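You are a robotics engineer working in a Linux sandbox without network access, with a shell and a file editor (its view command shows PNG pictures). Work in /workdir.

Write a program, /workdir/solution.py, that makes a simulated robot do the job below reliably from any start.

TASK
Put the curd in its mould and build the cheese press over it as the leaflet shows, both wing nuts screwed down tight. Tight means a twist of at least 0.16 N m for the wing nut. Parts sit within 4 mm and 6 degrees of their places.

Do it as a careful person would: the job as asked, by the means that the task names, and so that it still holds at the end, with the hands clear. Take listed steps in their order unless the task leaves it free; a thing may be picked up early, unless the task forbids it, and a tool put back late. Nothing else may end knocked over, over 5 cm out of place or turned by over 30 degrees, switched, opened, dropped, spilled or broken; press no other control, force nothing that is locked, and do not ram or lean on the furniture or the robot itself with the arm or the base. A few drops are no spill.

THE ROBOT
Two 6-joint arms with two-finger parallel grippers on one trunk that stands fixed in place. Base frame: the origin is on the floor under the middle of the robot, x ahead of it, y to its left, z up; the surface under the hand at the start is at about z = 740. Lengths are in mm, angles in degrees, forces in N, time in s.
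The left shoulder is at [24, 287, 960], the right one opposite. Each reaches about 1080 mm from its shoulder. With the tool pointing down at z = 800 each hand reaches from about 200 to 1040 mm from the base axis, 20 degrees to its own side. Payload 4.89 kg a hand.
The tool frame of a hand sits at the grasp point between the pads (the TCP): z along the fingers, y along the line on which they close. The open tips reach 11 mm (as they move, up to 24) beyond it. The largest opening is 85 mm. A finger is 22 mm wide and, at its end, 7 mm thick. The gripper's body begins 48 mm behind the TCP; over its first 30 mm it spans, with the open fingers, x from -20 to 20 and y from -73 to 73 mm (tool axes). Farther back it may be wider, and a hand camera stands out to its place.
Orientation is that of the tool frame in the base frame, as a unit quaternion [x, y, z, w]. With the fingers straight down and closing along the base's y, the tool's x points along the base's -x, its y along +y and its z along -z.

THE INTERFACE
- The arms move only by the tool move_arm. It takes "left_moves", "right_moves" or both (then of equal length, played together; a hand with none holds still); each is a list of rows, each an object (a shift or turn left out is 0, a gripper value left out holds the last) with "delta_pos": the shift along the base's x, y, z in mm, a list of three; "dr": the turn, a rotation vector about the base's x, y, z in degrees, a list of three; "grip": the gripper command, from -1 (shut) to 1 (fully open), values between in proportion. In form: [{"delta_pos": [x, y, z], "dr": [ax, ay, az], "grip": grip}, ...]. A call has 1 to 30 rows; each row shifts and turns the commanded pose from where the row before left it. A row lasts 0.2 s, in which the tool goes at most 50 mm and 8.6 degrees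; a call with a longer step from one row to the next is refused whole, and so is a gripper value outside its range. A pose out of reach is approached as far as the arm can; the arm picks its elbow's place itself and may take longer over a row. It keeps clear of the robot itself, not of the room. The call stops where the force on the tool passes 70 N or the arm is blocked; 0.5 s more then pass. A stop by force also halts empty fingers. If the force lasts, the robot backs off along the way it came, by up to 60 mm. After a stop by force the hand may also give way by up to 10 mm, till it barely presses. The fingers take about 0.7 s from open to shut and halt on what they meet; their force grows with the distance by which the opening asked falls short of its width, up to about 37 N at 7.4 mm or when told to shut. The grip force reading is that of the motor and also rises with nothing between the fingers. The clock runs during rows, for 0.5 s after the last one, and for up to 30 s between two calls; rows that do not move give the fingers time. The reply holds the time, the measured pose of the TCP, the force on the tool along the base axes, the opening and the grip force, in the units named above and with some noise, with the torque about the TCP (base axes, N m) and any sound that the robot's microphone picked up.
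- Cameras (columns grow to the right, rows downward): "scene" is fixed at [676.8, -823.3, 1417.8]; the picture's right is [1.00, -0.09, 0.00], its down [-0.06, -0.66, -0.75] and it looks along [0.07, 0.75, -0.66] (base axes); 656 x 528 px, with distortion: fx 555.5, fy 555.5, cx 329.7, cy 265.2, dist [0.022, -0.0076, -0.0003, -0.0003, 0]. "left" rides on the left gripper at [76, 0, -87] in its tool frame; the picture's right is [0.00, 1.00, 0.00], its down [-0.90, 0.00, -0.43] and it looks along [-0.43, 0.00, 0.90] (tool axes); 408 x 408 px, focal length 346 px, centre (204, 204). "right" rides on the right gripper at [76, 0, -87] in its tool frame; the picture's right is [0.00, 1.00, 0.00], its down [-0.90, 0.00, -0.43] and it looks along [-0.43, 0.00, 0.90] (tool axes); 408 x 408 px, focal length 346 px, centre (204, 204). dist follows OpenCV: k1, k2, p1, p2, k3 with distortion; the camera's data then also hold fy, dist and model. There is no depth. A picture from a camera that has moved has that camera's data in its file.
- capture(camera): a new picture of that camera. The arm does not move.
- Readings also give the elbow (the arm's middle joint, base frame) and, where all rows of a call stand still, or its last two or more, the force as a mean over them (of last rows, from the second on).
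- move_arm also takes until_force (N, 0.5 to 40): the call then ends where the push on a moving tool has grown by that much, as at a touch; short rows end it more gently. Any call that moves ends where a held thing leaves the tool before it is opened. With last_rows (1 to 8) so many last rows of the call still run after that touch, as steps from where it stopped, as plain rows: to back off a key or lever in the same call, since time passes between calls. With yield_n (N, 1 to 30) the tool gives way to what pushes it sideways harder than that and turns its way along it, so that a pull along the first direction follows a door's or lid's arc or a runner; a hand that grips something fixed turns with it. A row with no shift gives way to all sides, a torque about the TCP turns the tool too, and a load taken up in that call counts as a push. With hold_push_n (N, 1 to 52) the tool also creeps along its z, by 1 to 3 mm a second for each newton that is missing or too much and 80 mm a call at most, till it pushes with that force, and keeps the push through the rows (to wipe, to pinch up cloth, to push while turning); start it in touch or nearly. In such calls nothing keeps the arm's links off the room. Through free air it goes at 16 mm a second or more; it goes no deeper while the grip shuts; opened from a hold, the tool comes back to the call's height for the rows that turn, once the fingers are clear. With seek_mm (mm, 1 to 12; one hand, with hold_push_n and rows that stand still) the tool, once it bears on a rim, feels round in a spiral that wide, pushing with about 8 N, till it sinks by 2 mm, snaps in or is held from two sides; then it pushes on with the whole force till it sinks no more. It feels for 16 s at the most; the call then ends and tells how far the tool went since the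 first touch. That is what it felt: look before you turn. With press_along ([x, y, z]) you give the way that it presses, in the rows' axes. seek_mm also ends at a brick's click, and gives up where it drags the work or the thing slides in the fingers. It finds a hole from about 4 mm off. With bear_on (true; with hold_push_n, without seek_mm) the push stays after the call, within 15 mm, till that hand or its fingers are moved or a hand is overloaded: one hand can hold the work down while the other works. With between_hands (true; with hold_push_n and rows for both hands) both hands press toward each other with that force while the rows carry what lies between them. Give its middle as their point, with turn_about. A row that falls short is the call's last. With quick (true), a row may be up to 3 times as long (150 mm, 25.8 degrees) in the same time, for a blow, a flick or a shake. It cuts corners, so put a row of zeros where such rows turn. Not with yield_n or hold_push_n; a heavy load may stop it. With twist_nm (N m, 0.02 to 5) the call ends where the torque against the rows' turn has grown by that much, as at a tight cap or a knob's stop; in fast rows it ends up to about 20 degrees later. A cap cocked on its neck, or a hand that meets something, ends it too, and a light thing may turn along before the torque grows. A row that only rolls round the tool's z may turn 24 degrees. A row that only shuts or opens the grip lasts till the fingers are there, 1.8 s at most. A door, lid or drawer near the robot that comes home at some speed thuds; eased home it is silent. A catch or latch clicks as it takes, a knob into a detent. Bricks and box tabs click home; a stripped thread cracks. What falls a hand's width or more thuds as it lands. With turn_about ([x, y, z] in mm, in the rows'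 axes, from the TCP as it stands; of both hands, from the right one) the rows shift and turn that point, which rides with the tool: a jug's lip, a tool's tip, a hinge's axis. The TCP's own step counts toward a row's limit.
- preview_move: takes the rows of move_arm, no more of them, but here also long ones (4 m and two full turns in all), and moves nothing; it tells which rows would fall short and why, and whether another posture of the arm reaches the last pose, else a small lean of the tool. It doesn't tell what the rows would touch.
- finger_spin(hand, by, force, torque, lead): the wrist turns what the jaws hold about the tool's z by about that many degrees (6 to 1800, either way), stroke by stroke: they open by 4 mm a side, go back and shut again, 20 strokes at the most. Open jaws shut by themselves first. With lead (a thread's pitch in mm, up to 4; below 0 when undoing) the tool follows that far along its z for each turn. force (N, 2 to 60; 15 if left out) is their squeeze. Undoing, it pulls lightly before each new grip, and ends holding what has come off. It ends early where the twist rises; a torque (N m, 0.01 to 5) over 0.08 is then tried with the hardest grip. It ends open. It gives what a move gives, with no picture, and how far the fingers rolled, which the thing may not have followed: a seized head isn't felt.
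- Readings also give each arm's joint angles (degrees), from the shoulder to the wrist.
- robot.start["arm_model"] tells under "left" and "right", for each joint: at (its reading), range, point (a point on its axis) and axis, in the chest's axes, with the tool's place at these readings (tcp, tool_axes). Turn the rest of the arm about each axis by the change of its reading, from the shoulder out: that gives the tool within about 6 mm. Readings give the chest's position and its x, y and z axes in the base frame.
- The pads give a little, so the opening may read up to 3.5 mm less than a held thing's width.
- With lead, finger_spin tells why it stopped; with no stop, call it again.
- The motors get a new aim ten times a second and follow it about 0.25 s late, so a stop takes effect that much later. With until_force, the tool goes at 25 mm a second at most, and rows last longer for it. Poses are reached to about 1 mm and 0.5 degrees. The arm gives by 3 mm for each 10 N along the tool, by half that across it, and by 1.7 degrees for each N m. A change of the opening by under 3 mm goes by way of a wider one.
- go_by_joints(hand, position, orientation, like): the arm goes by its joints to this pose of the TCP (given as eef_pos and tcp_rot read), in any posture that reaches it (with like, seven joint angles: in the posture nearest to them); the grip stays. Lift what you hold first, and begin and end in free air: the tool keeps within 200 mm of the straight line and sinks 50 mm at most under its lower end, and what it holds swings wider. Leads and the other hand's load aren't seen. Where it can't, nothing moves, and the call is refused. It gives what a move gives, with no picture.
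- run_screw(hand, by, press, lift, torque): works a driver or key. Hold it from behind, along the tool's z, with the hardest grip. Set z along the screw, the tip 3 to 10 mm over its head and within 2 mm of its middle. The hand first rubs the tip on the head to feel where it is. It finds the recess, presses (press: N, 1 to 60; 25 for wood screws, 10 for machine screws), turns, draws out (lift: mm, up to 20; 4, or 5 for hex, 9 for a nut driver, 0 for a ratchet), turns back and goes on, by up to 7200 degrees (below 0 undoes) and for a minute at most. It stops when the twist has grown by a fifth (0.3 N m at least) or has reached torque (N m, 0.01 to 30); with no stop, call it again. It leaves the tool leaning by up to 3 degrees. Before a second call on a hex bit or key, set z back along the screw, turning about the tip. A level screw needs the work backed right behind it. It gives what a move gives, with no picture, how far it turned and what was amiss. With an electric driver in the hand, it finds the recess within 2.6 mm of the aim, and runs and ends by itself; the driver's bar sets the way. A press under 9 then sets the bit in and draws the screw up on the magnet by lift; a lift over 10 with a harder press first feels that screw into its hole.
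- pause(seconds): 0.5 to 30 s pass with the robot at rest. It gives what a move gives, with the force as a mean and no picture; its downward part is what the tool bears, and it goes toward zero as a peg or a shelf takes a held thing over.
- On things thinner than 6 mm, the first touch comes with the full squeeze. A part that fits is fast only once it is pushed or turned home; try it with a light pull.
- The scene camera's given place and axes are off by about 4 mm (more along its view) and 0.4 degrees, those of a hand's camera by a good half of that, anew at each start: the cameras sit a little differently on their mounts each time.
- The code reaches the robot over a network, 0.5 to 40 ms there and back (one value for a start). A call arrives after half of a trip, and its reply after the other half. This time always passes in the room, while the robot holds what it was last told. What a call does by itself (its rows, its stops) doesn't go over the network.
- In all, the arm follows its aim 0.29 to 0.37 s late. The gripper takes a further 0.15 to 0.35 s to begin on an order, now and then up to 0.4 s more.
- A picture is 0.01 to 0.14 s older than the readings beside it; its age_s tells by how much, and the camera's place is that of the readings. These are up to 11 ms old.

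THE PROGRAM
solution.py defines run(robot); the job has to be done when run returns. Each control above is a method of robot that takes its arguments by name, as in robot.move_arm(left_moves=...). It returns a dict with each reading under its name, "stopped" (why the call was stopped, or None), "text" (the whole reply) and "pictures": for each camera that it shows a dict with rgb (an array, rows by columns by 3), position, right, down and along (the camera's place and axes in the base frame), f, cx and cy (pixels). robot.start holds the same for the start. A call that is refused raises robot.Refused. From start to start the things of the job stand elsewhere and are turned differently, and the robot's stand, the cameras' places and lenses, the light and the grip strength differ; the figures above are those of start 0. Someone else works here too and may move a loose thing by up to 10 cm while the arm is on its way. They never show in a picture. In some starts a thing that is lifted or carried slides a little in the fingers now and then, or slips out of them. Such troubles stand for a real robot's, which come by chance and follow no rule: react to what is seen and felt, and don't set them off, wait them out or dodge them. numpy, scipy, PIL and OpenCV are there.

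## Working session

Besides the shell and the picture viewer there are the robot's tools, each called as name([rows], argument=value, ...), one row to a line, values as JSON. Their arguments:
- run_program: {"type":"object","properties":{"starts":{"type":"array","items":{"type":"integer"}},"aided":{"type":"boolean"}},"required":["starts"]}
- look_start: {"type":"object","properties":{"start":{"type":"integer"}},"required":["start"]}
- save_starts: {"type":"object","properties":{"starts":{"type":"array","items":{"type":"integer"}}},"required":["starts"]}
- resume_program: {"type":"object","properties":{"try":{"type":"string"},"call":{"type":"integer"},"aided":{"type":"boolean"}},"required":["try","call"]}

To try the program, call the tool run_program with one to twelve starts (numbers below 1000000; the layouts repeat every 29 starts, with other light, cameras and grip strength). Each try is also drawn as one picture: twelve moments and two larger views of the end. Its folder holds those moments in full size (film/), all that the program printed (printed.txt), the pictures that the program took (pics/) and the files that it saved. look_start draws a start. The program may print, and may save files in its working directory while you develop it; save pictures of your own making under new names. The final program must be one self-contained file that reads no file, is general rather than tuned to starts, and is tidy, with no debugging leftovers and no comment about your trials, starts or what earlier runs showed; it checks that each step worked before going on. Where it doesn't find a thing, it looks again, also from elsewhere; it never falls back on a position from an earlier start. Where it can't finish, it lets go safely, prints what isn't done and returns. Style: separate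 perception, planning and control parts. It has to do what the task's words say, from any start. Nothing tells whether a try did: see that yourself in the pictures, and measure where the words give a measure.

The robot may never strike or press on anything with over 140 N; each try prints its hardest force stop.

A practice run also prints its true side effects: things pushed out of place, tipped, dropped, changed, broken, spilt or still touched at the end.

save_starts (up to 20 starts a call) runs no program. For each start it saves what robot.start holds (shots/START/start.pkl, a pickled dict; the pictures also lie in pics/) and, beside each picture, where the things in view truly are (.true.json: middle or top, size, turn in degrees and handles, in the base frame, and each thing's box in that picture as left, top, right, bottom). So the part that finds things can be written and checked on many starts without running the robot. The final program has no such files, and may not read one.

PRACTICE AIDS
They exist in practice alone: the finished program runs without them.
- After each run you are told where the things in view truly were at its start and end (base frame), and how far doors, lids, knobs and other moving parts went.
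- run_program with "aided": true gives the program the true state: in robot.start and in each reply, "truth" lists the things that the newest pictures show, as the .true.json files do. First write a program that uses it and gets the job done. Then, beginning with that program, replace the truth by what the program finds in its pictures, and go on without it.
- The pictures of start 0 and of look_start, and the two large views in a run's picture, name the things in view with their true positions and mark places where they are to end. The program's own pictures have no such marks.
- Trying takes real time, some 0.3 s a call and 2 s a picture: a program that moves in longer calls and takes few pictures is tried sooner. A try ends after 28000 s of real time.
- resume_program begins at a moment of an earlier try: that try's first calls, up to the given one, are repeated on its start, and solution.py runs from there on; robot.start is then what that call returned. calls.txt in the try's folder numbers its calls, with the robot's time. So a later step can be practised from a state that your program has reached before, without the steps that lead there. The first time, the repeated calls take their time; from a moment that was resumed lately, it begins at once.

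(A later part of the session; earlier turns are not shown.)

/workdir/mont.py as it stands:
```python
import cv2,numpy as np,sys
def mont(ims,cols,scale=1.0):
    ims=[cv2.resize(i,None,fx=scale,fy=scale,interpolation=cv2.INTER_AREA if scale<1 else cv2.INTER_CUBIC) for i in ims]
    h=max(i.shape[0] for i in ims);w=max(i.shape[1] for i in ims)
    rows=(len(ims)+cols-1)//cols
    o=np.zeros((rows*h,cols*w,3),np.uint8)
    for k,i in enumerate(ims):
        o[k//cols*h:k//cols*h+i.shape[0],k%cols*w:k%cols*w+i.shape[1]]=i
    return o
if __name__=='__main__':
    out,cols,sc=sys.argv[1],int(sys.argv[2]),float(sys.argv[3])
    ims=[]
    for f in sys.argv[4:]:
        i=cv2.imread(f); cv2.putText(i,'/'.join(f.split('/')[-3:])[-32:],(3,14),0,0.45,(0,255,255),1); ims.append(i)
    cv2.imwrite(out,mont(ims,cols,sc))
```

```bash
cd /workdir; cat > explib.py <<'E'
import numpy as np, cv2, json, pickle, time
from scipy.spatial.transform import Rotation as Rot
DOWN=Rot.from_quat([0,1,0,0])
def yawR(a): return Rot.from_euler('z',a,degrees=True)*DOWN
class X:
    def __init__(s,robot):
        s.r=robot; s.last=robot.start; s.n=0; s.log=[]
    def pos(s,h): return np.array(s.last[h+'_eef_pos'],float)
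    def rot(s,h): return Rot.from_quat(s.last[h+'_tcp_rot'])
    def call(s,name,**k):
        r=getattr(s.r,name)(**k)
        if name!='preview_move': s.last={**s.last,**r}
        return r
    def go(s,h,p=None,R=None,grip=None,step=40,rs=8,**k):
        p0=s.pos(h);R0=s.rot(h)
        d=np.zeros(3) if p is None else np.array(p,float)-p0
        rv=np.zeros(3) if R is None else (R*R0.inv()).as_rotvec(degrees=True)
        n=max(1,int(np.ceil(max(np.linalg.norm(d)/step,np.linalg.norm(rv)/rs))))
        rows=[dict(delta_pos=list(d/n),dr=list(rv/n)) for _ in range(n)]
        if grip is not None: rows[0]['grip']=grip
        for i in range(0,n,30):
            r=s.call('move_arm',**{h+'_moves':rows[i:i+30]},**k)
            if r['stopped']: print('STOP',r['stopped']); break
        return r
    def grip(s,h,g): return s.call('move_arm',**{h+'_moves':[dict(grip=g)]})
    def cap(s,c,name=None):
        r=s.call('capture',camera=c); p=r['pictures'][c]
        if name:
            cv2.imwrite(name+'.png',p['rgb'][:,:,::-1]); pickle.dump((p,{k:v for k,v in s.last.items() if k not in('pictures','arm_model')}),open(name+'.pkl','wb'))
        return p
    def look(s,h,target,dirv,dist,yaw_right=None):
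        "camera looks along dirv at target"
        a=np.array(dirv,float);a/=np.linalg.norm(a)
        r=np.array(yaw_right if yaw_right is not None else [0,1,0],float); r-=a*(r@a); r/=np.linalg.norm(r)
        d=np.cross(a,r)
        Ct=np.array([[0,1,0],[-0.903,0,-0.4297],[-0.4297,0,0.903]]).T
        R=Rot.from_matrix(np.stack([r,d,a],1)@Ct.T)
        cp=np.array(target)-a*dist
        return s.go(h,cp-R.apply([76,0,-87]),R)
E
python3 - <<'E'
import pickle,numpy as np
d=pickle.load(open('shots/0/start.pkl','rb'));p=d['pictures']['scene']
def bp(u,v,z):
    r=p['along']+p['right']*(u-p['cx'])/p['f']+p['down']*(v-p['cy'])/p['f'];return p['position']+r*(z-p['position'][2])/r[2]
print(bp(456,202,740),bp(543,349,740),bp(557,72,1000),bp(557,72,960))
E
cat explib.py > solution.py; cat >> solution.py <<'E'
def run(robot):
    x=X(robot)
    print(x.go('left',[600,250,1100])['text'])
    print(x.go('right',[611,-400,1100])['text'])
    for k,(t,dist) in enumerate([([1120,0,850],420),([1160,120,910],230),([1160,0,910],230),([1100,120,820],230),([1100,0,820],230)]):
        r=x.look('left',t,[1,0,-0.55],dist); print(r['left_eef_pos'],r['left_joint angles'],r['stopped'])
        x.cap('left',f'leaf{k}')
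    x.go('left',[700,250,1100],DOWN)
    for k,(t,dist) in enumerate([([1160,-120,910],230),([1100,-120,820],230)]):
        r=x.look('right',t,[1,0,-0.55],dist); print(r['right_eef_pos'],r['right_joint angles'],r['stopped'])
        x.cap('right',f'leafr{k}')
    print(r['text'])
E
```

```text
[1030.62465464  114.66832059  740.        ] [1062.53616892 -289.87362091  740.        ] [1192.28403503  149.4525414  1000.        ] [1241.63626433  242.58346925  960.        ]
```

```bash
cd /workdir; cat explib.py > solution.py; cat >> solution.py <<'E'
def run(robot):
    x=X(robot)
    print(x.go('left',[600,250,1100])['text'])
    x.go('right',[611,-500,1100])
    for k,(t,dist) in enumerate([([1125,-60,870],400),([1150,40,930],220),([1155,-80,930],220),([1090,30,830],220),([1095,-80,830],220)]):
        r=x.look('left',t,[1,0,-0.8],dist); print(r['left_eef_pos'],r['left_joint angles'],r['stopped'])
        x.cap('left',f'leaf{k}')
    x.go('left',[800,100,1150],DOWN)
    x.go('left',[700,350,1100],DOWN)
    for k,(t,dist) in enumerate([([1165,-190,930],220),([1105,-190,830],220)]):
        r=x.look('right',t,[1,0,-0.8],dist); print(r['right_eef_pos'],r['right_joint angles'],r['stopped'])
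        x.cap('right',f'leaf{k+5}')
    print(r['text'])
E
```

```text
(no output)
```

run_program(starts=[0], aided=true)

```text
start 0: the program ran to its end; ended at 18 s after 18 calls; force stops 0; side effects: none; picture: runs/004_start0/film.png
truly, at the start (base frame, mm): press base middle [734.0, -45.0, 850.0], turned -90.0 degrees; whey pan middle [733.0, 191.0, 751.0], turned -78.0 degrees; cheese mould middle [639.0, 335.0, 777.0], turned 143.0 degrees; wrapped curd middle [621.0, 91.0, 767.0], turned 179.0 degrees; follower disc middle [888.0, 278.0, 756.0], turned 134.0 degrees; blue pusher middle [838.0, 365.0, 758.0], turned -139.0 degrees; press bar middle [865.0, -318.0, 748.0], turned -104.0 degrees; press spring middle [895.0, -57.0, 754.0], turned -61.0 degrees; thick washer middle [657.0, -363.0, 760.0], turned -67.0 degrees; press bar middle [915.0, -162.0, 748.0], turned -174.0 degrees; press spring middle [632.0, -182.0, 754.0], turned 28.0 degrees; thick washer middle [705.0, -342.0, 760.0], turned -67.0 degrees; wing nut middle [595.0, -344.0, 751.0], turned 7.0 degrees; wing nut middle [770.0, -456.0, 747.0], turned 16.0 degrees; peg board middle [681.0, -353.0, 752.0], turned -67.0 degrees; curd saucer middle [870.0, 160.0, 748.0], turned -90.0 degrees
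truly, at the end (base frame, mm): press base middle [734.0, -45.0, 850.0], turned -90.0 degrees; whey pan middle [733.0, 191.0, 751.0], turned -78.0 degrees; cheese mould middle [639.0, 335.0, 777.0], turned 143.0 degrees; follower disc middle [888.0, 278.0, 756.0], turned 134.0 degrees; blue pusher middle [838.0, 365.0, 758.0], turned -139.0 degrees; press bar middle [865.0, -318.0, 748.0], turned -104.0 degrees; press spring middle [895.0, -57.0, 754.0], turned -61.0 degrees; thick washer middle [657.0, -363.0, 760.0], turned -67.0 degrees; press bar middle [915.0, -162.0, 748.0], turned -174.0 degrees; press spring middle [632.0, -182.0, 754.0], turned 28.0 degrees; thick washer middle [705.0, -342.0, 760.0], turned -67.0 degrees; wing nut middle [595.0, -344.0, 751.0], turned 7.0 degrees; wing nut middle [770.0, -456.0, 747.0], turned 16.0 degrees; leaflet middle [1141.0, -78.0, 873.0], turned -87.0 degrees; peg board middle [681.0, -353.0, 752.0], turned -67.0 degrees
clock: 1.4
left_eef_pos: [597.6, 251.5, 1099.6]
left_tcp_rot: [0.0, 1.0, -0.002, 0.0]
left_wrist_force: [-0.7, -0.5, -0.1]
left_moment: [0.02, 0.0, 0.01]
left_opening: 85.0
left_grasp_force: 0.1
left_joint angles: [3.6, 7.7, 0.0, 88.1, 95.8, 89.8, 3.5]
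left_elbow: [116.4, 411.6, 1380.2]
right_eef_pos: [611.6, -456.3, 1090.9]
right_tcp_rot: [0.001, 1.0, 0.0, 0.0]
right_wrist_force: [0.1, -0.2, 0.2]
right_moment: [0.01, 0.01, -0.01]
right_opening: 85.1
right_grasp_force: 0.0
right_joint angles: [-17.8, 6.4, 0.0, 90.9, 97.3, 89.9, -17.7]
right_elbow: [106.4, -429.1, 1379.8]
left joints allow a turn about the tool's z of: [170.0, -170.0]
chest position: [0.1, -0.3, 960.0]
chest axes: [[1.0, 0.0, 0.0], [0.0, 1.0, 0.0001], [0.0, -0.0001, 1.0]]
[890.8, -33.4, 1075.9] [22.7, 66.9, 0.0, 3.2, 92.0, 98.7, 21.1] None
[894.8, -31.3, 1073.9] [22.5, 68.1, 0.0, 1.1, 91.4, 98.6, 20.8] None
[895.9, -31.2, 1072.8] [22.4, 68.2, 0.0, 1.1, 91.7, 98.5, 20.8] None
[923.6, -14.1, 1039.3] [20.8, 70.7, 0.0, 1.5, 95.5, 98.1, 19.1] None
[925.2, -15.3, 1036.7] [20.8, 71.2, 0.0, 1.1, 95.9, 98.1, 19.1] None
[1007.1, -247.9, 1037.8] [2.5, 69.4, 0.0, 3.3, 94.2, 90.8, 2.4] None
[1041.3, -188.7, 920.7] [6.3, 79.5, 0.0, 2.1, 107.3, 93.0, 5.6] None
clock: 18.1
left_eef_pos: [697.2, 350.6, 1097.6]
left_tcp_rot: [0.0, 1.0, 0.001, -0.002]
left_wrist_force: [0.7, 0.3, 0.1]
left_moment: [0.02, 0.04, -0.01]
left_opening: 85.0
left_grasp_force: 0.0
left_joint angles: [-5.8, 18.7, 0.0, 74.6, 93.1, 90.1, -5.9]
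left_elbow: [195.8, 428.3, 1363.0]
right_eef_pos: [1041.3, -188.7, 920.7]
right_tcp_rot: [0.0, 0.975, -0.002, 0.224]
right_wrist_force: [-0.5, -0.2, -1.1]
right_moment: [0.0, 0.02, 0.0]
right_opening: 85.1
right_grasp_force: 0.1
right_joint angles: [6.3, 79.5, 0.0, 2.1, 107.3, 93.0, 5.6]
right_elbow: [474.1, -366.6, 1035.6]
right joints allow a turn about the tool's z of: [170.0, -180.0]
chest position: [0.2, -0.3, 960.0]
chest axes: [[1.0, 0.0001, -0.0002], [-0.0001, 1.0, 0.0001], [0.0002, -0.0001, 1.0]]
```

```bash
cd /workdir; ls runs/004_start0 runs/004_start0/*/; cat runs/004_start0/calls.txt | head -5; python3 mont.py tmp/m1.png 2 2.3 runs/004_start0/leaf{0,4,5,6}.png 2>&1 || find . -name 'leaf*'
```

```text
runs/004_start0:
calls.txt
film
film.png
leaf0.pkl
leaf0.png
leaf1.pkl
leaf1.png
leaf2.pkl
leaf2.png
leaf3.pkl
leaf3.png
leaf4.pkl
leaf4.png
leaf5.pkl
leaf5.png
leaf6.pkl
leaf6.png
pics
printed.txt
solution.py

runs/004_start0/film/:
00_0s.png
01_0s.png
02_5s.png
03_5s.png
04_5s.png
05_11s.png
06_11s.png
07_16s.png
08_16s.png
09_16s.png
10_18s.png
11_18s.png

runs/004_start0/pics/:
000_left.json
000_left.png
000_right.json
000_right.png
000_scene.json
000_scene.png
005_left.json
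005_left.png
007_left.json
007_left.png
009_left.json
009_left.png
011_left.json
011_left.png
013_left.json
013_left.png
019_right.json
019_right.png
021_right.json
021_right.png
1 1.4 s move_arm
2 2.5 s move_arm
3 5.3 s move_arm
4 5.3 s capture
5 6.2 s move_arm
```

View /workdir/tmp/m1.png

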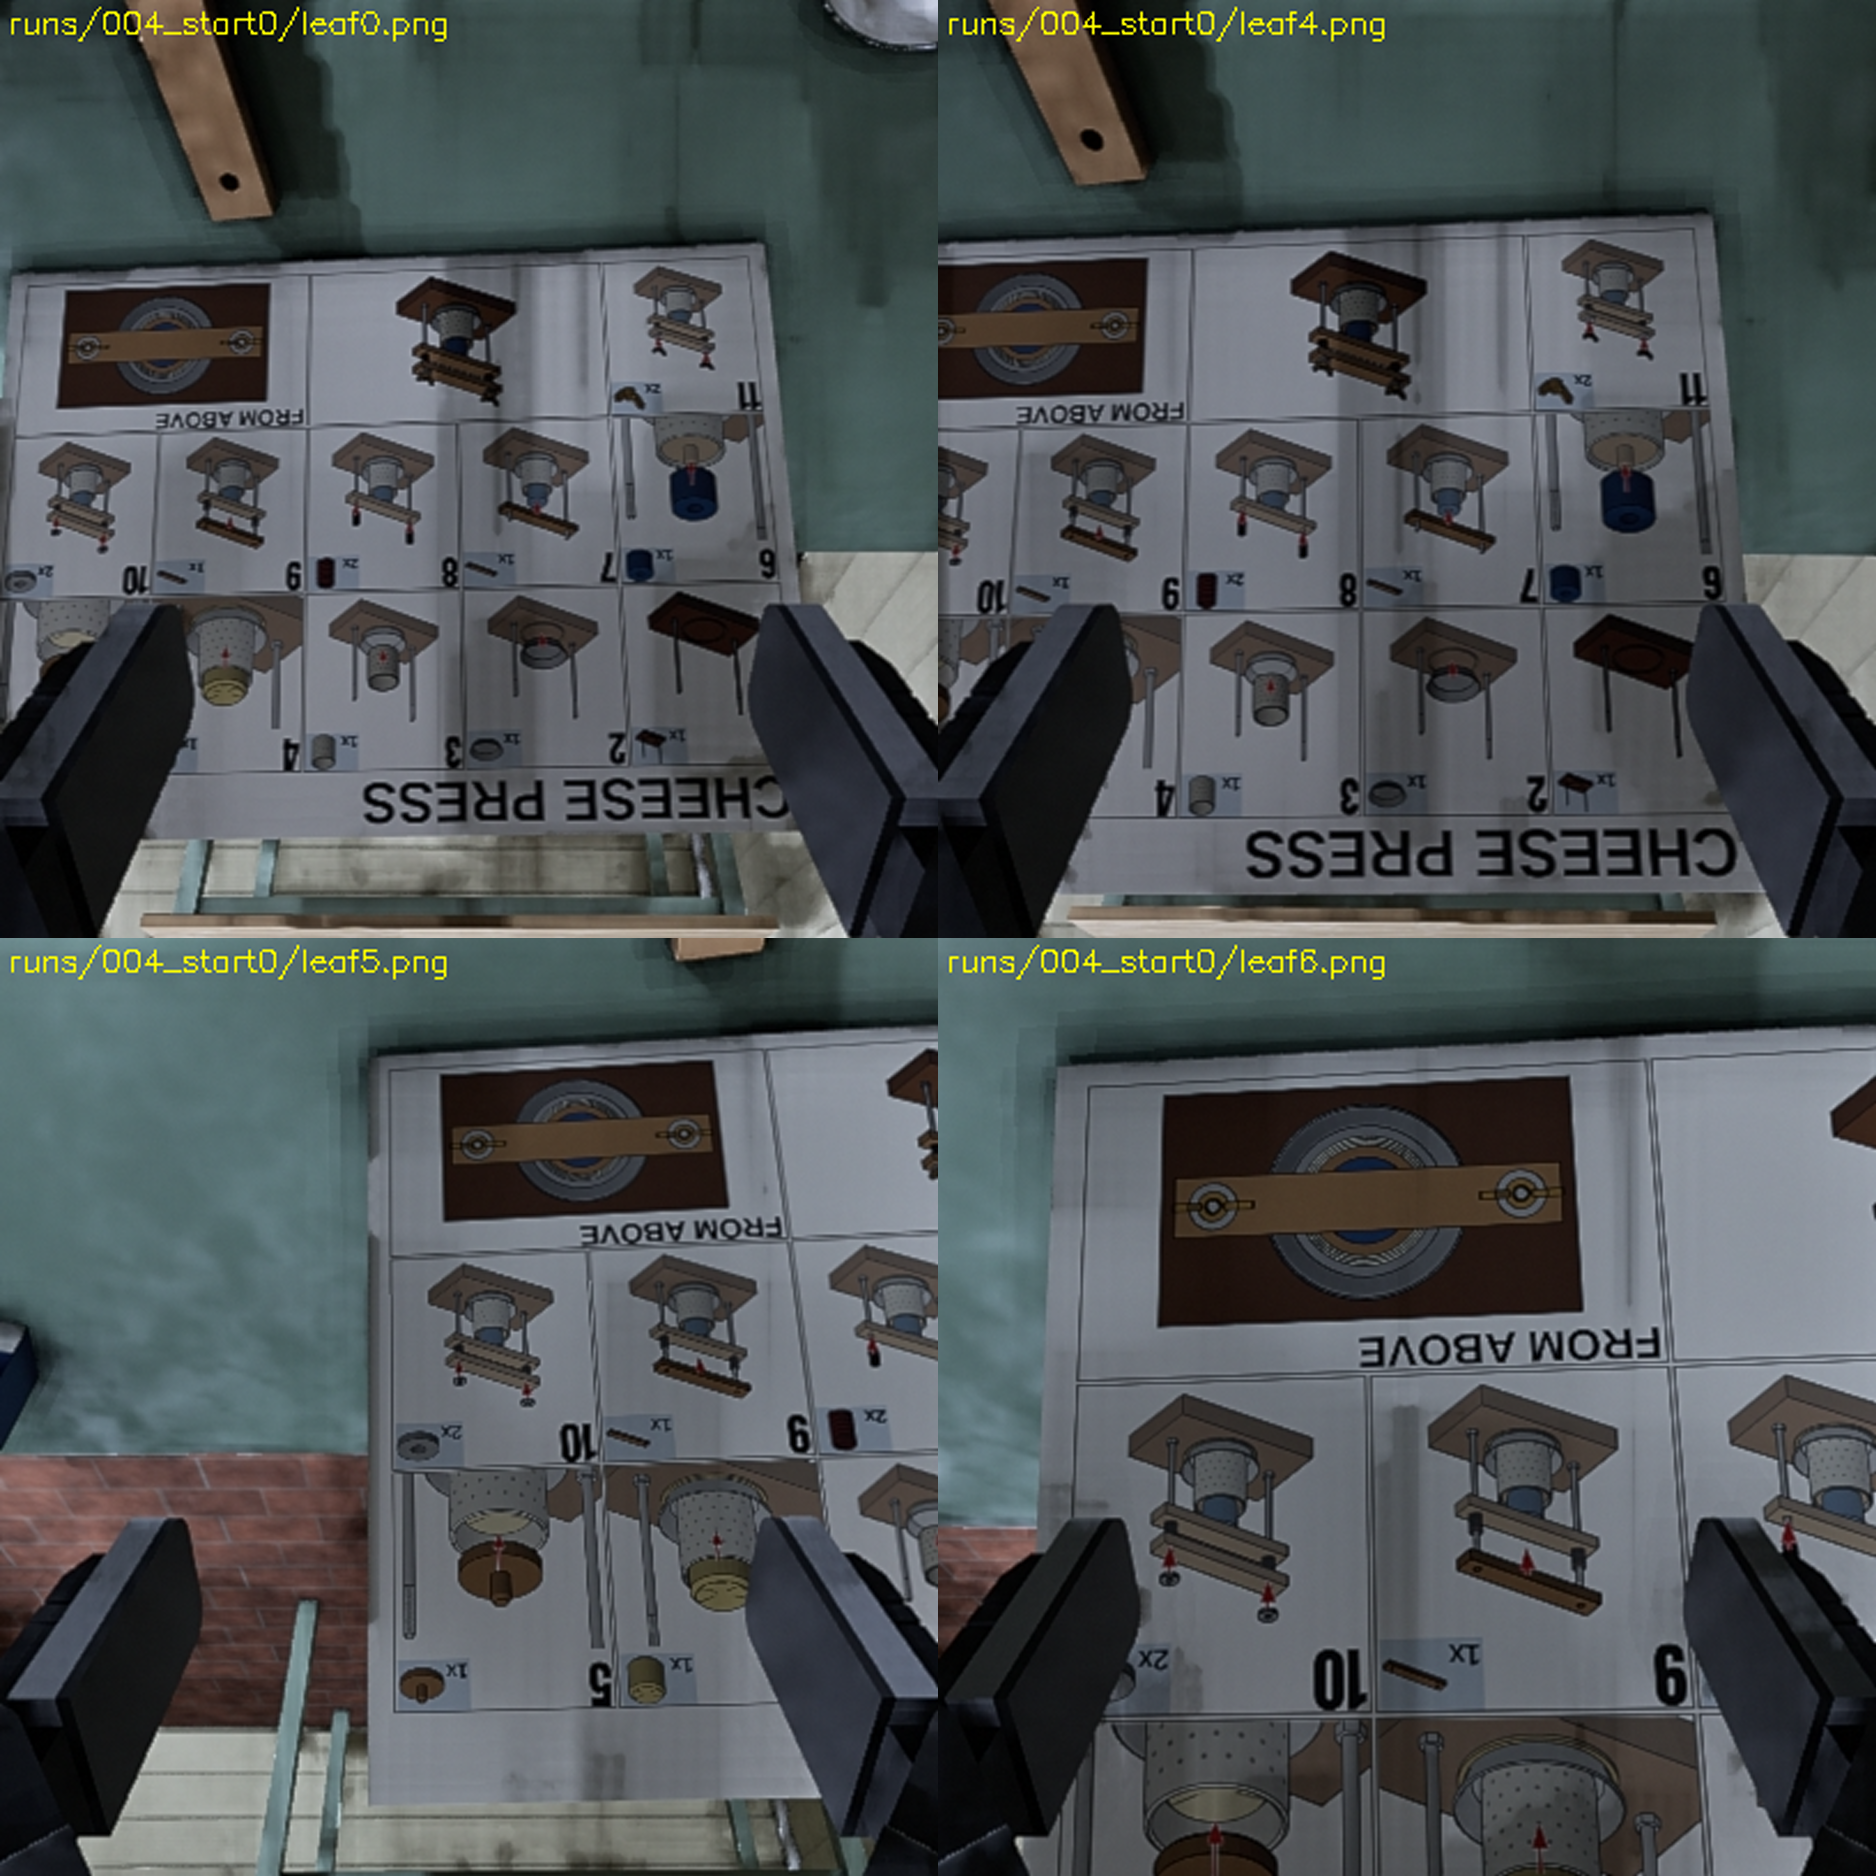

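```bash
cd /workdir; cat explib.py > solution.py; cat >> solution.py <<'E'
def run(robot):
    x=X(robot)
    print(json.dumps(robot.start['truth'])[:900])
    x.go('right',[611,-500,1100])
    L=[('pan',[733,191,751],200),('mould',[639,335,790],200),('curd',[621,91,775],180),('foll',[888,278,756],160),('push',[838,365,760],160)]
    for n,t,d in L:
        x.go('left',[t[0],t[1],1050],DOWN)
        r=x.look('left',t,[0.43,0,-0.9],d); x.cap('left',n+'0')
        x.go('left',[t[0],t[1],1000],DOWN)
    for n,t,d,v in [('mould',[639,335,780],200,[1,0,-0.45]),('curd',[621,91,770],200,[1,0,-0.45]),('pan',[733,191,751],230,[1,0,-0.45])]:
        x.go('left',[t[0]-100,t[1],1050],DOWN)
        r=x.look('left',t,v,d); x.cap('left',n+'1')
    x.go('left',[600,300,1100],DOWN)
    L=[('spring',[632,-182,760],140),('washer',[680,-353,760],150),('nutA',[595,-344,755],135),('nutB',[770,-456,750],135),('bar',[865,-318,756],230)]
    for n,t,d in L:
        x.go('right',[t[0],t[1],1050],DOWN)
        r=x.look('right',t,[0.43,0,-0.9],d); x.cap('right',n+'0')
        x.go('right',[t[0],t[1],1000],DOWN)
    for n,t,d,v in [('nutA',[595,-344,755],150,[1,0,-0.4]),('washer',[657,-363,760],170,[1,0,-0.5]),('spring',[632,-182,755],150,[1,0,-0.4])]:
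        x.go('right',[t[0]-100,t[1],1050],DOWN)
        r=x.look('right',t,v,d); x.cap('right',n+'1')
    x.go('right',[500,-130,1100],DOWN)
    r=x.look('right',[734,-125,930],[1,0,-0.3],170); x.cap('right','rod1')
    x.go('right',[500,-130,1100],DOWN)
    r=x.look('right',[734,-45,850],[1,0,-0.3],330); x.cap('right','base1')
    x.go('right',[500,-130,1100],DOWN)
    x.go('right',[680,-45,1020],DOWN); x.cap('right','base0')
    x.go('right',[734,-125,1000],DOWN); x.cap('right','rod0')
E
```

```text
(no output)
```

run_program(starts=[0], aided=true)

```text
start 0: the program ran to its end; ended at 98 s after 71 calls; force stops 0; side effects: none; picture: runs/005_start0/film.png
truly, at the start (base frame, mm): press base middle [734.0, -45.0, 850.0], turned -90.0 degrees; whey pan middle [733.0, 191.0, 751.0], turned -78.0 degrees; cheese mould middle [639.0, 335.0, 777.0], turned 143.0 degrees; wrapped curd middle [621.0, 91.0, 767.0], turned 179.0 degrees; follower disc middle [888.0, 278.0, 756.0], turned 134.0 degrees; blue pusher middle [838.0, 365.0, 758.0], turned -139.0 degrees; press bar middle [865.0, -318.0, 748.0], turned -104.0 degrees; press spring middle [895.0, -57.0, 754.0], turned -61.0 degrees; thick washer middle [657.0, -363.0, 760.0], turned -67.0 degrees; press bar middle [915.0, -162.0, 748.0], turned -174.0 degrees; press spring middle [632.0, -182.0, 754.0], turned 28.0 degrees; thick washer middle [705.0, -342.0, 760.0], turned -67.0 degrees; wing nut middle [595.0, -344.0, 751.0], turned 7.0 degrees; wing nut middle [770.0, -456.0, 747.0], turned 16.0 degrees; peg board middle [681.0, -353.0, 752.0], turned -67.0 degrees; curd saucer middle [870.0, 160.0, 748.0], turned -90.0 degrees
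truly, at the end (base frame, mm): press base middle [734.0, -45.0, 850.0], turned -90.0 degrees; whey pan middle [733.0, 191.0, 751.0], turned -78.0 degrees; cheese mould middle [639.0, 335.0, 777.0], turned 143.0 degrees; wrapped curd middle [621.0, 91.0, 767.0], turned 179.0 degrees; follower disc middle [888.0, 278.0, 756.0], turned 134.0 degrees; blue pusher middle [838.0, 365.0, 758.0], turned -139.0 degrees; press bar middle [865.0, -318.0, 748.0], turned -104.0 degrees; press spring middle [895.0, -57.0, 754.0], turned -61.0 degrees; thick washer middle [657.0, -363.0, 760.0], turned -67.0 degrees; press bar middle [915.0, -162.0, 748.0], turned -174.0 degrees; press spring middle [632.0, -182.0, 754.0], turned 28.0 degrees; thick washer middle [705.0, -342.0, 760.0], turned -67.0 degrees; wing nut middle [595.0, -344.0, 751.0], turned 7.0 degrees; wing nut middle [770.0, -456.0, 747.0], turned 16.0 degrees; peg board middle [681.0, -353.0, 752.0], turned -67.0 degrees; curd saucer middle [870.0, 160.0, 748.0], turned -90.0 degrees
[{"name": "press base", "centre": [734.0, -45.0, 850.0], "size": [210.0, 124.0, 219.0], "yaw": -90.0, "tilt": 0, "foot_top_z": [740.0, 959.0]}, {"name": "whey pan", "centre": [733.0, 191.0, 751.0], "size": [104.0, 104.0, 21.0], "yaw": -78.0, "tilt": 0, "foot_top_z": [740.0, 761.0]}, {"name": "cheese mould", "centre": [639.0, 335.0, 777.0], "size": [69.0, 69.0, 74.0], "yaw": 143.0, "tilt": 0, "foot_top_z": [740.0, 814.0]}, {"name": "wrapped curd", "centre": [621.0, 91.0, 767.0], "size": [57.0, 57.0, 54.0], "yaw": 179.0, "tilt": 0, "foot_top_z": [740.0, 794.0]}, {"name": "follower disc", "centre": [888.0, 278.0, 756.0], "size": [59.0, 59.0, 33.0], "yaw": 134.0, "tilt": 0, "foot_top_z": [740.0, 773.0]}, {"name": "blue pusher", "centre":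 [838.0, 365.0, 758.0], "size": [46.0, 46.0, 36.0], "yaw": -139.0, "tilt": 0, "foot_top_z": [740.0, 776.0]}, {"name": "press bar", "centre": [865.0, -318.0,
```

```bash
cd /workdir; python3 mont.py tmp/m1.png 4 1.2 runs/005_start0/{pan0,mould0,curd0,foll0,push0,mould1,curd1,pan1,bar0,base0,base1,rod0}.png; python3 - <<'E'
import cv2
from mont import mont
ims=[cv2.imread(f'runs/005_start0/{n}.png')[104:304,104:304] for n in 'spring0 spring1 washer0 washer1 nutA0 nutA1 nutB0 rod1'.split()]
cv2.imwrite('tmp/m2.png',mont(ims,4,2.4))
E
```

```text
(no output)
```

View /workdir/tmp/m1.png

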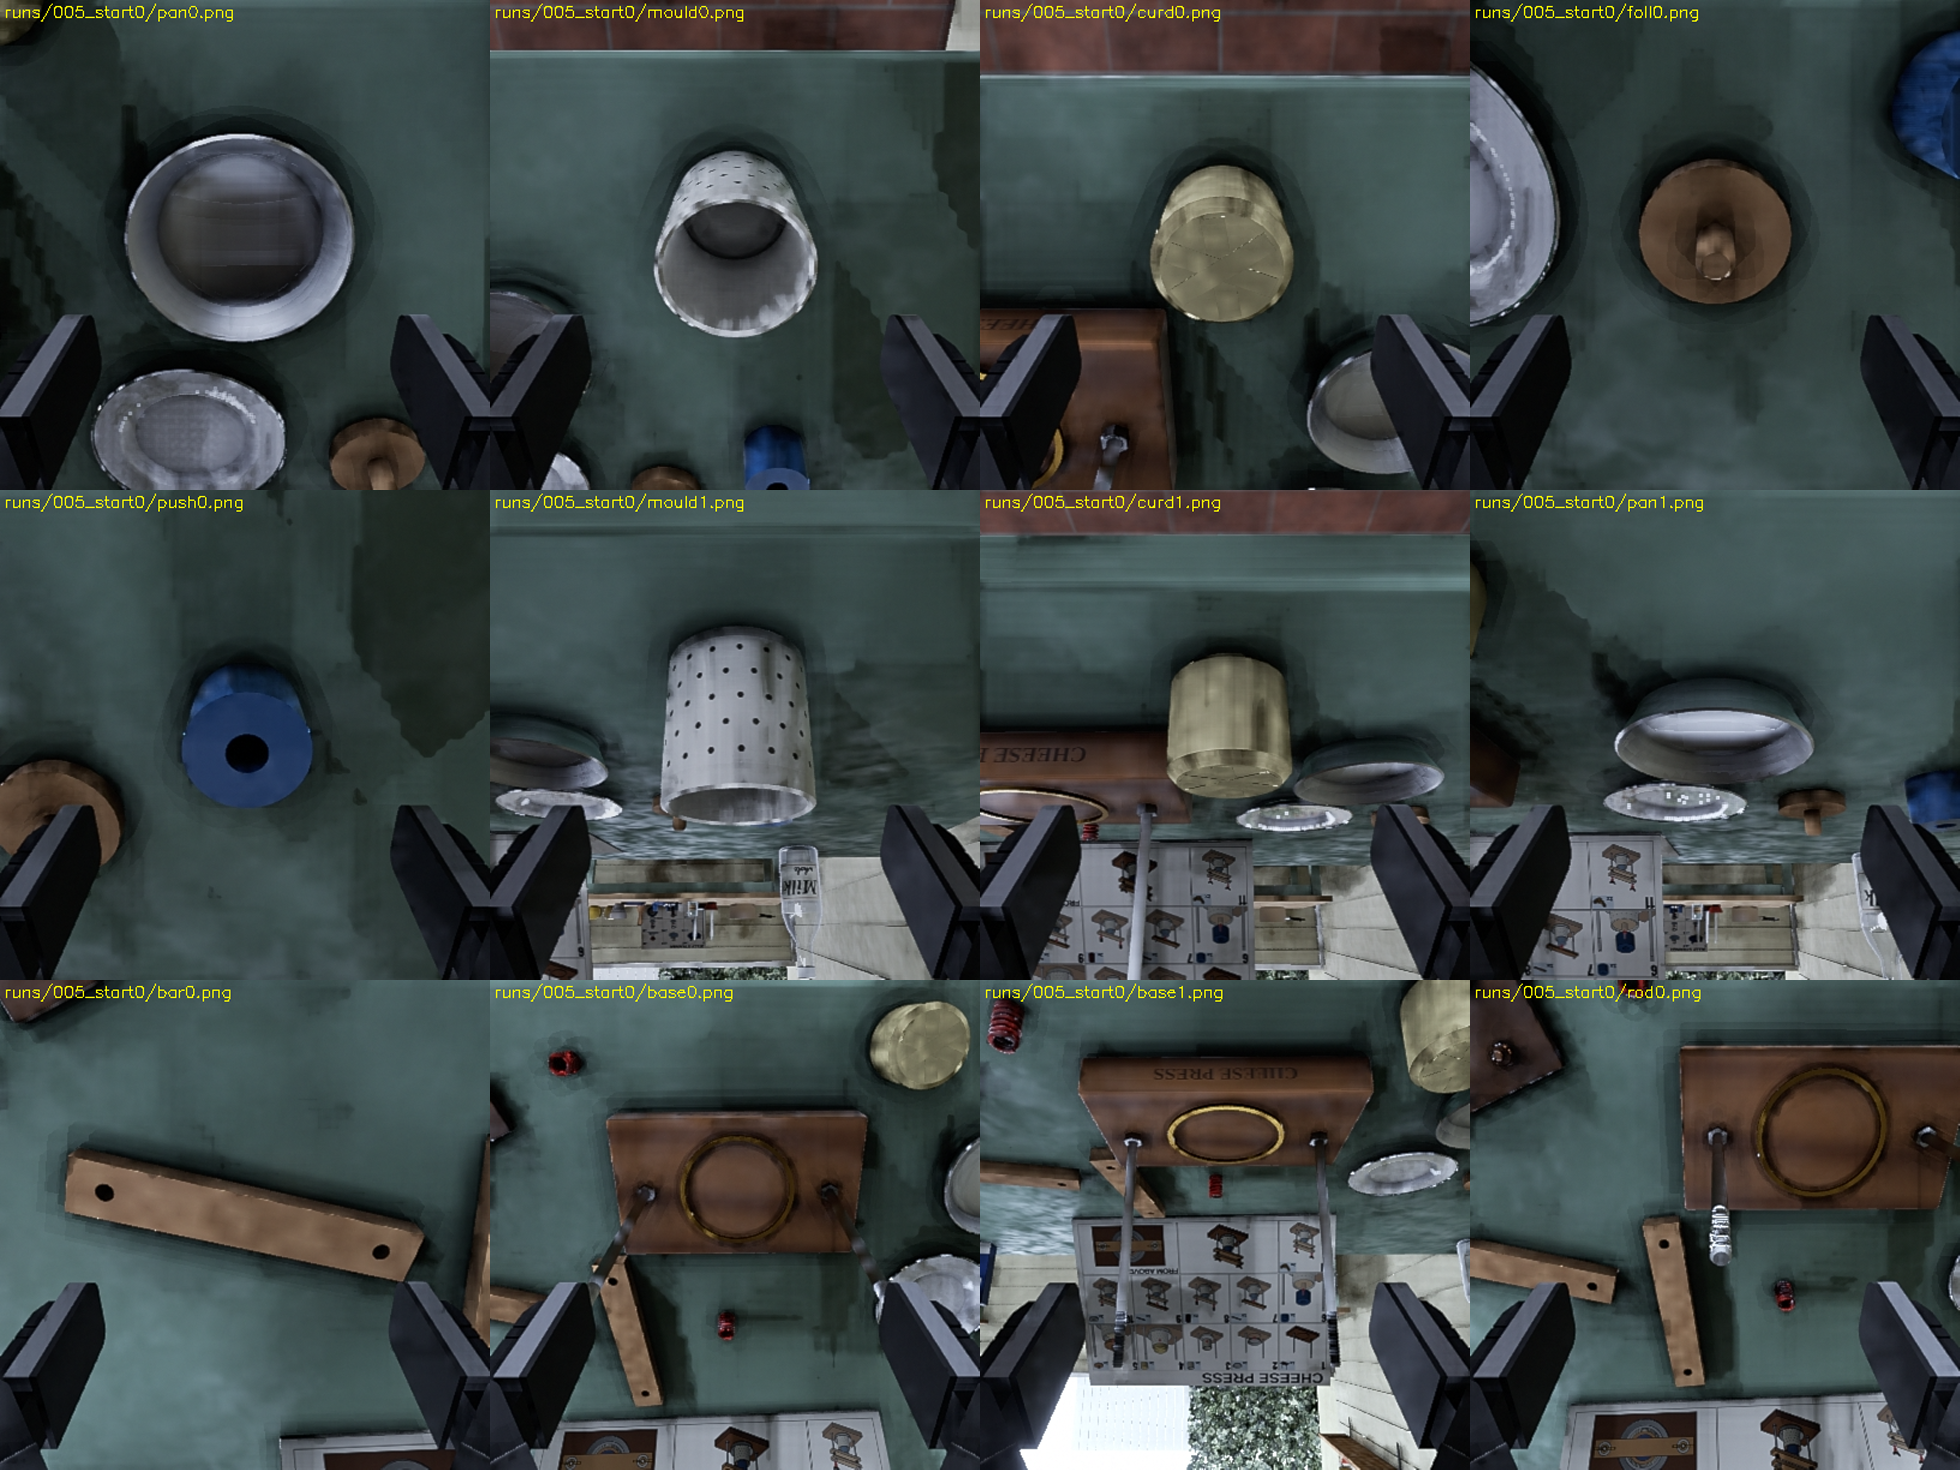

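View /workdir/tmp/m2.png

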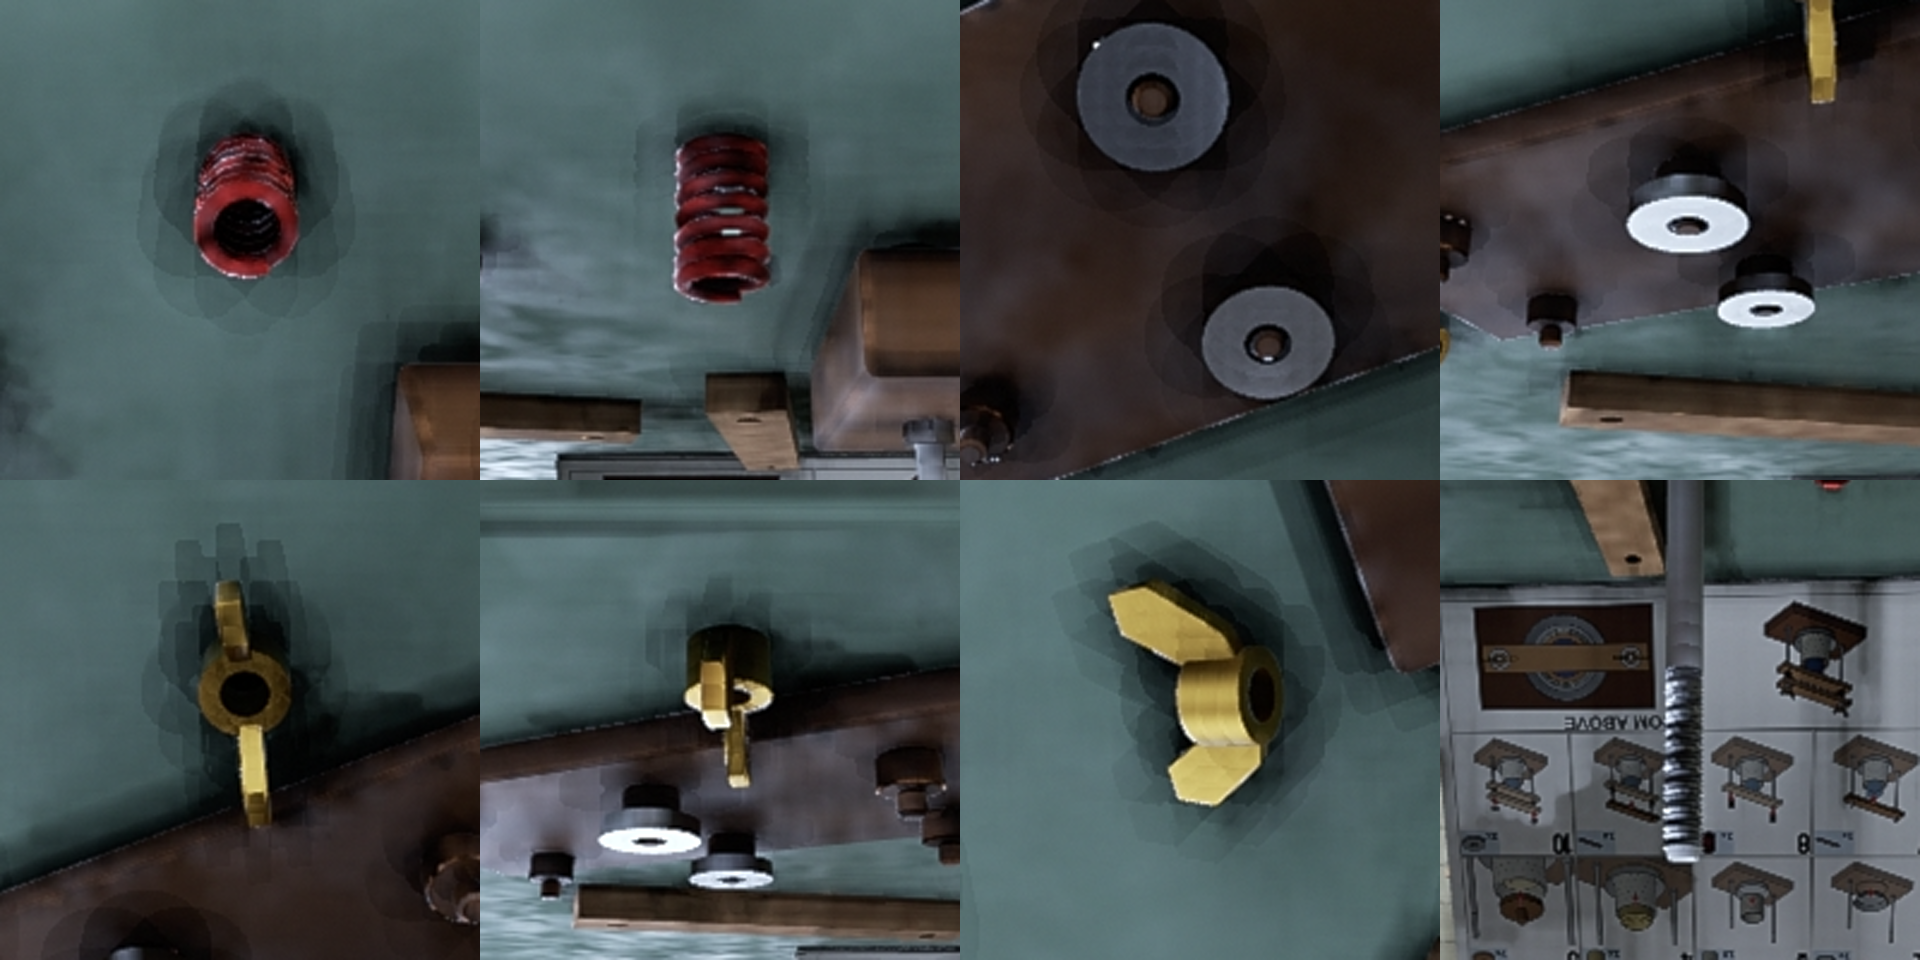

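```bash
cd /workdir; cat > geo.py <<'E'
import pickle,numpy as np,cv2
def load(f):
    p,r=pickle.load(open(f,'rb'));return p
def proj(p,X):
    X=np.asarray(X,float)-p['position'];z=X@p['along']
    return np.stack([X@p['right']/z*p['f']+p['cx'],X@p['down']/z*p['f']+p['cy']],-1)
def bp(p,u,v,z):
    r=p['along']+p['right']*(u-p['cx'])/p['f']+p['down']*(v-p['cy'])/p['f'];return p['position']+r*(z-p['position'][2])/r[2]
def ortho(p,c,z,half,res,gain=1.6):
    g=np.arange(-half,half+1e-6,res);X,Y=np.meshgrid(c[0]+g,c[1]+g,indexing='ij')
    uv=proj(p,np.stack([X,Y,np.full_like(X,z)],-1)).astype(np.float32)
    im=cv2.remap(p['rgb'][:,:,::-1],uv[...,0],uv[...,1],cv2.INTER_CUBIC)
    return (255*(im/255.)**(1/gain)).astype(np.uint8)
def side(p,c,z0,half,res,gain=1.6,ax=(0,1,0)):
    g=np.arange(-half,half+1e-6,res);Z,Y=np.meshgrid(z0-g,g,indexing='ij')
    P=np.stack([c[0]+Y*ax[0],c[1]+Y*ax[1],Z],-1)
    uv=proj(p,P).astype(np.float32)
    im=cv2.remap(p['rgb'][:,:,::-1],uv[...,0],uv[...,1],cv2.INTER_CUBIC)
    return (255*(im/255.)**(1/gain)).astype(np.uint8)
def grid(im,half,res,step):
    im=im.copy();n=im.shape[0]
    for k in np.arange(-(half//step)*step,half+1e-6,step):
        i=int(round((k+half)/res))
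        for j in np.arange(-(half//step)*step,half+1e-6,step):
            cv2.circle(im,(i,int(round((j+half)/res))),1,(0,255,255) if k and j else (255,0,255),-1)
    return im
E
python3 - <<'E'
from geo import *
from mont import mont
D='runs/005_start0/'
L=lambda n:load(D+n+'.pkl')
ims=[]
def add(im,half,step,t):
    im=grid(im,half,half/240,step);cv2.putText(im,f'{t} g{step}',(3,14),0,0.5,(255,255,255),1);ims.append(im)
for n,c,z,half,step in [('base0',(734,-45),770,110,10),('pan0',(733,191),761,60,10),('mould0',(639,335),814,40,5),('push0',(838,365),776,30,5),('bar0',(865,-318),756,110,10),('washer0',(657,-363),763,15,2.5)]:
    add(ortho(L(n),c,z,half,half/240),half,step,n)
for n,c,z,half,step in [('base1',(734,-45),860,130,10),('pan1',(733,191),760,60,5),('pan1',(888,278),760,40,5),('curd1',(621,91),770,40,5),('rod1',(734,-125),940,30,5),('washer1',(657,-363),755,20,2.5)]:
    add(side(L(n),c,z,half,half/240),half,step,n+f' z{z}')
cv2.imwrite('tmp/m1.png',mont(ims,4))
E
```

```text
(no output)
```

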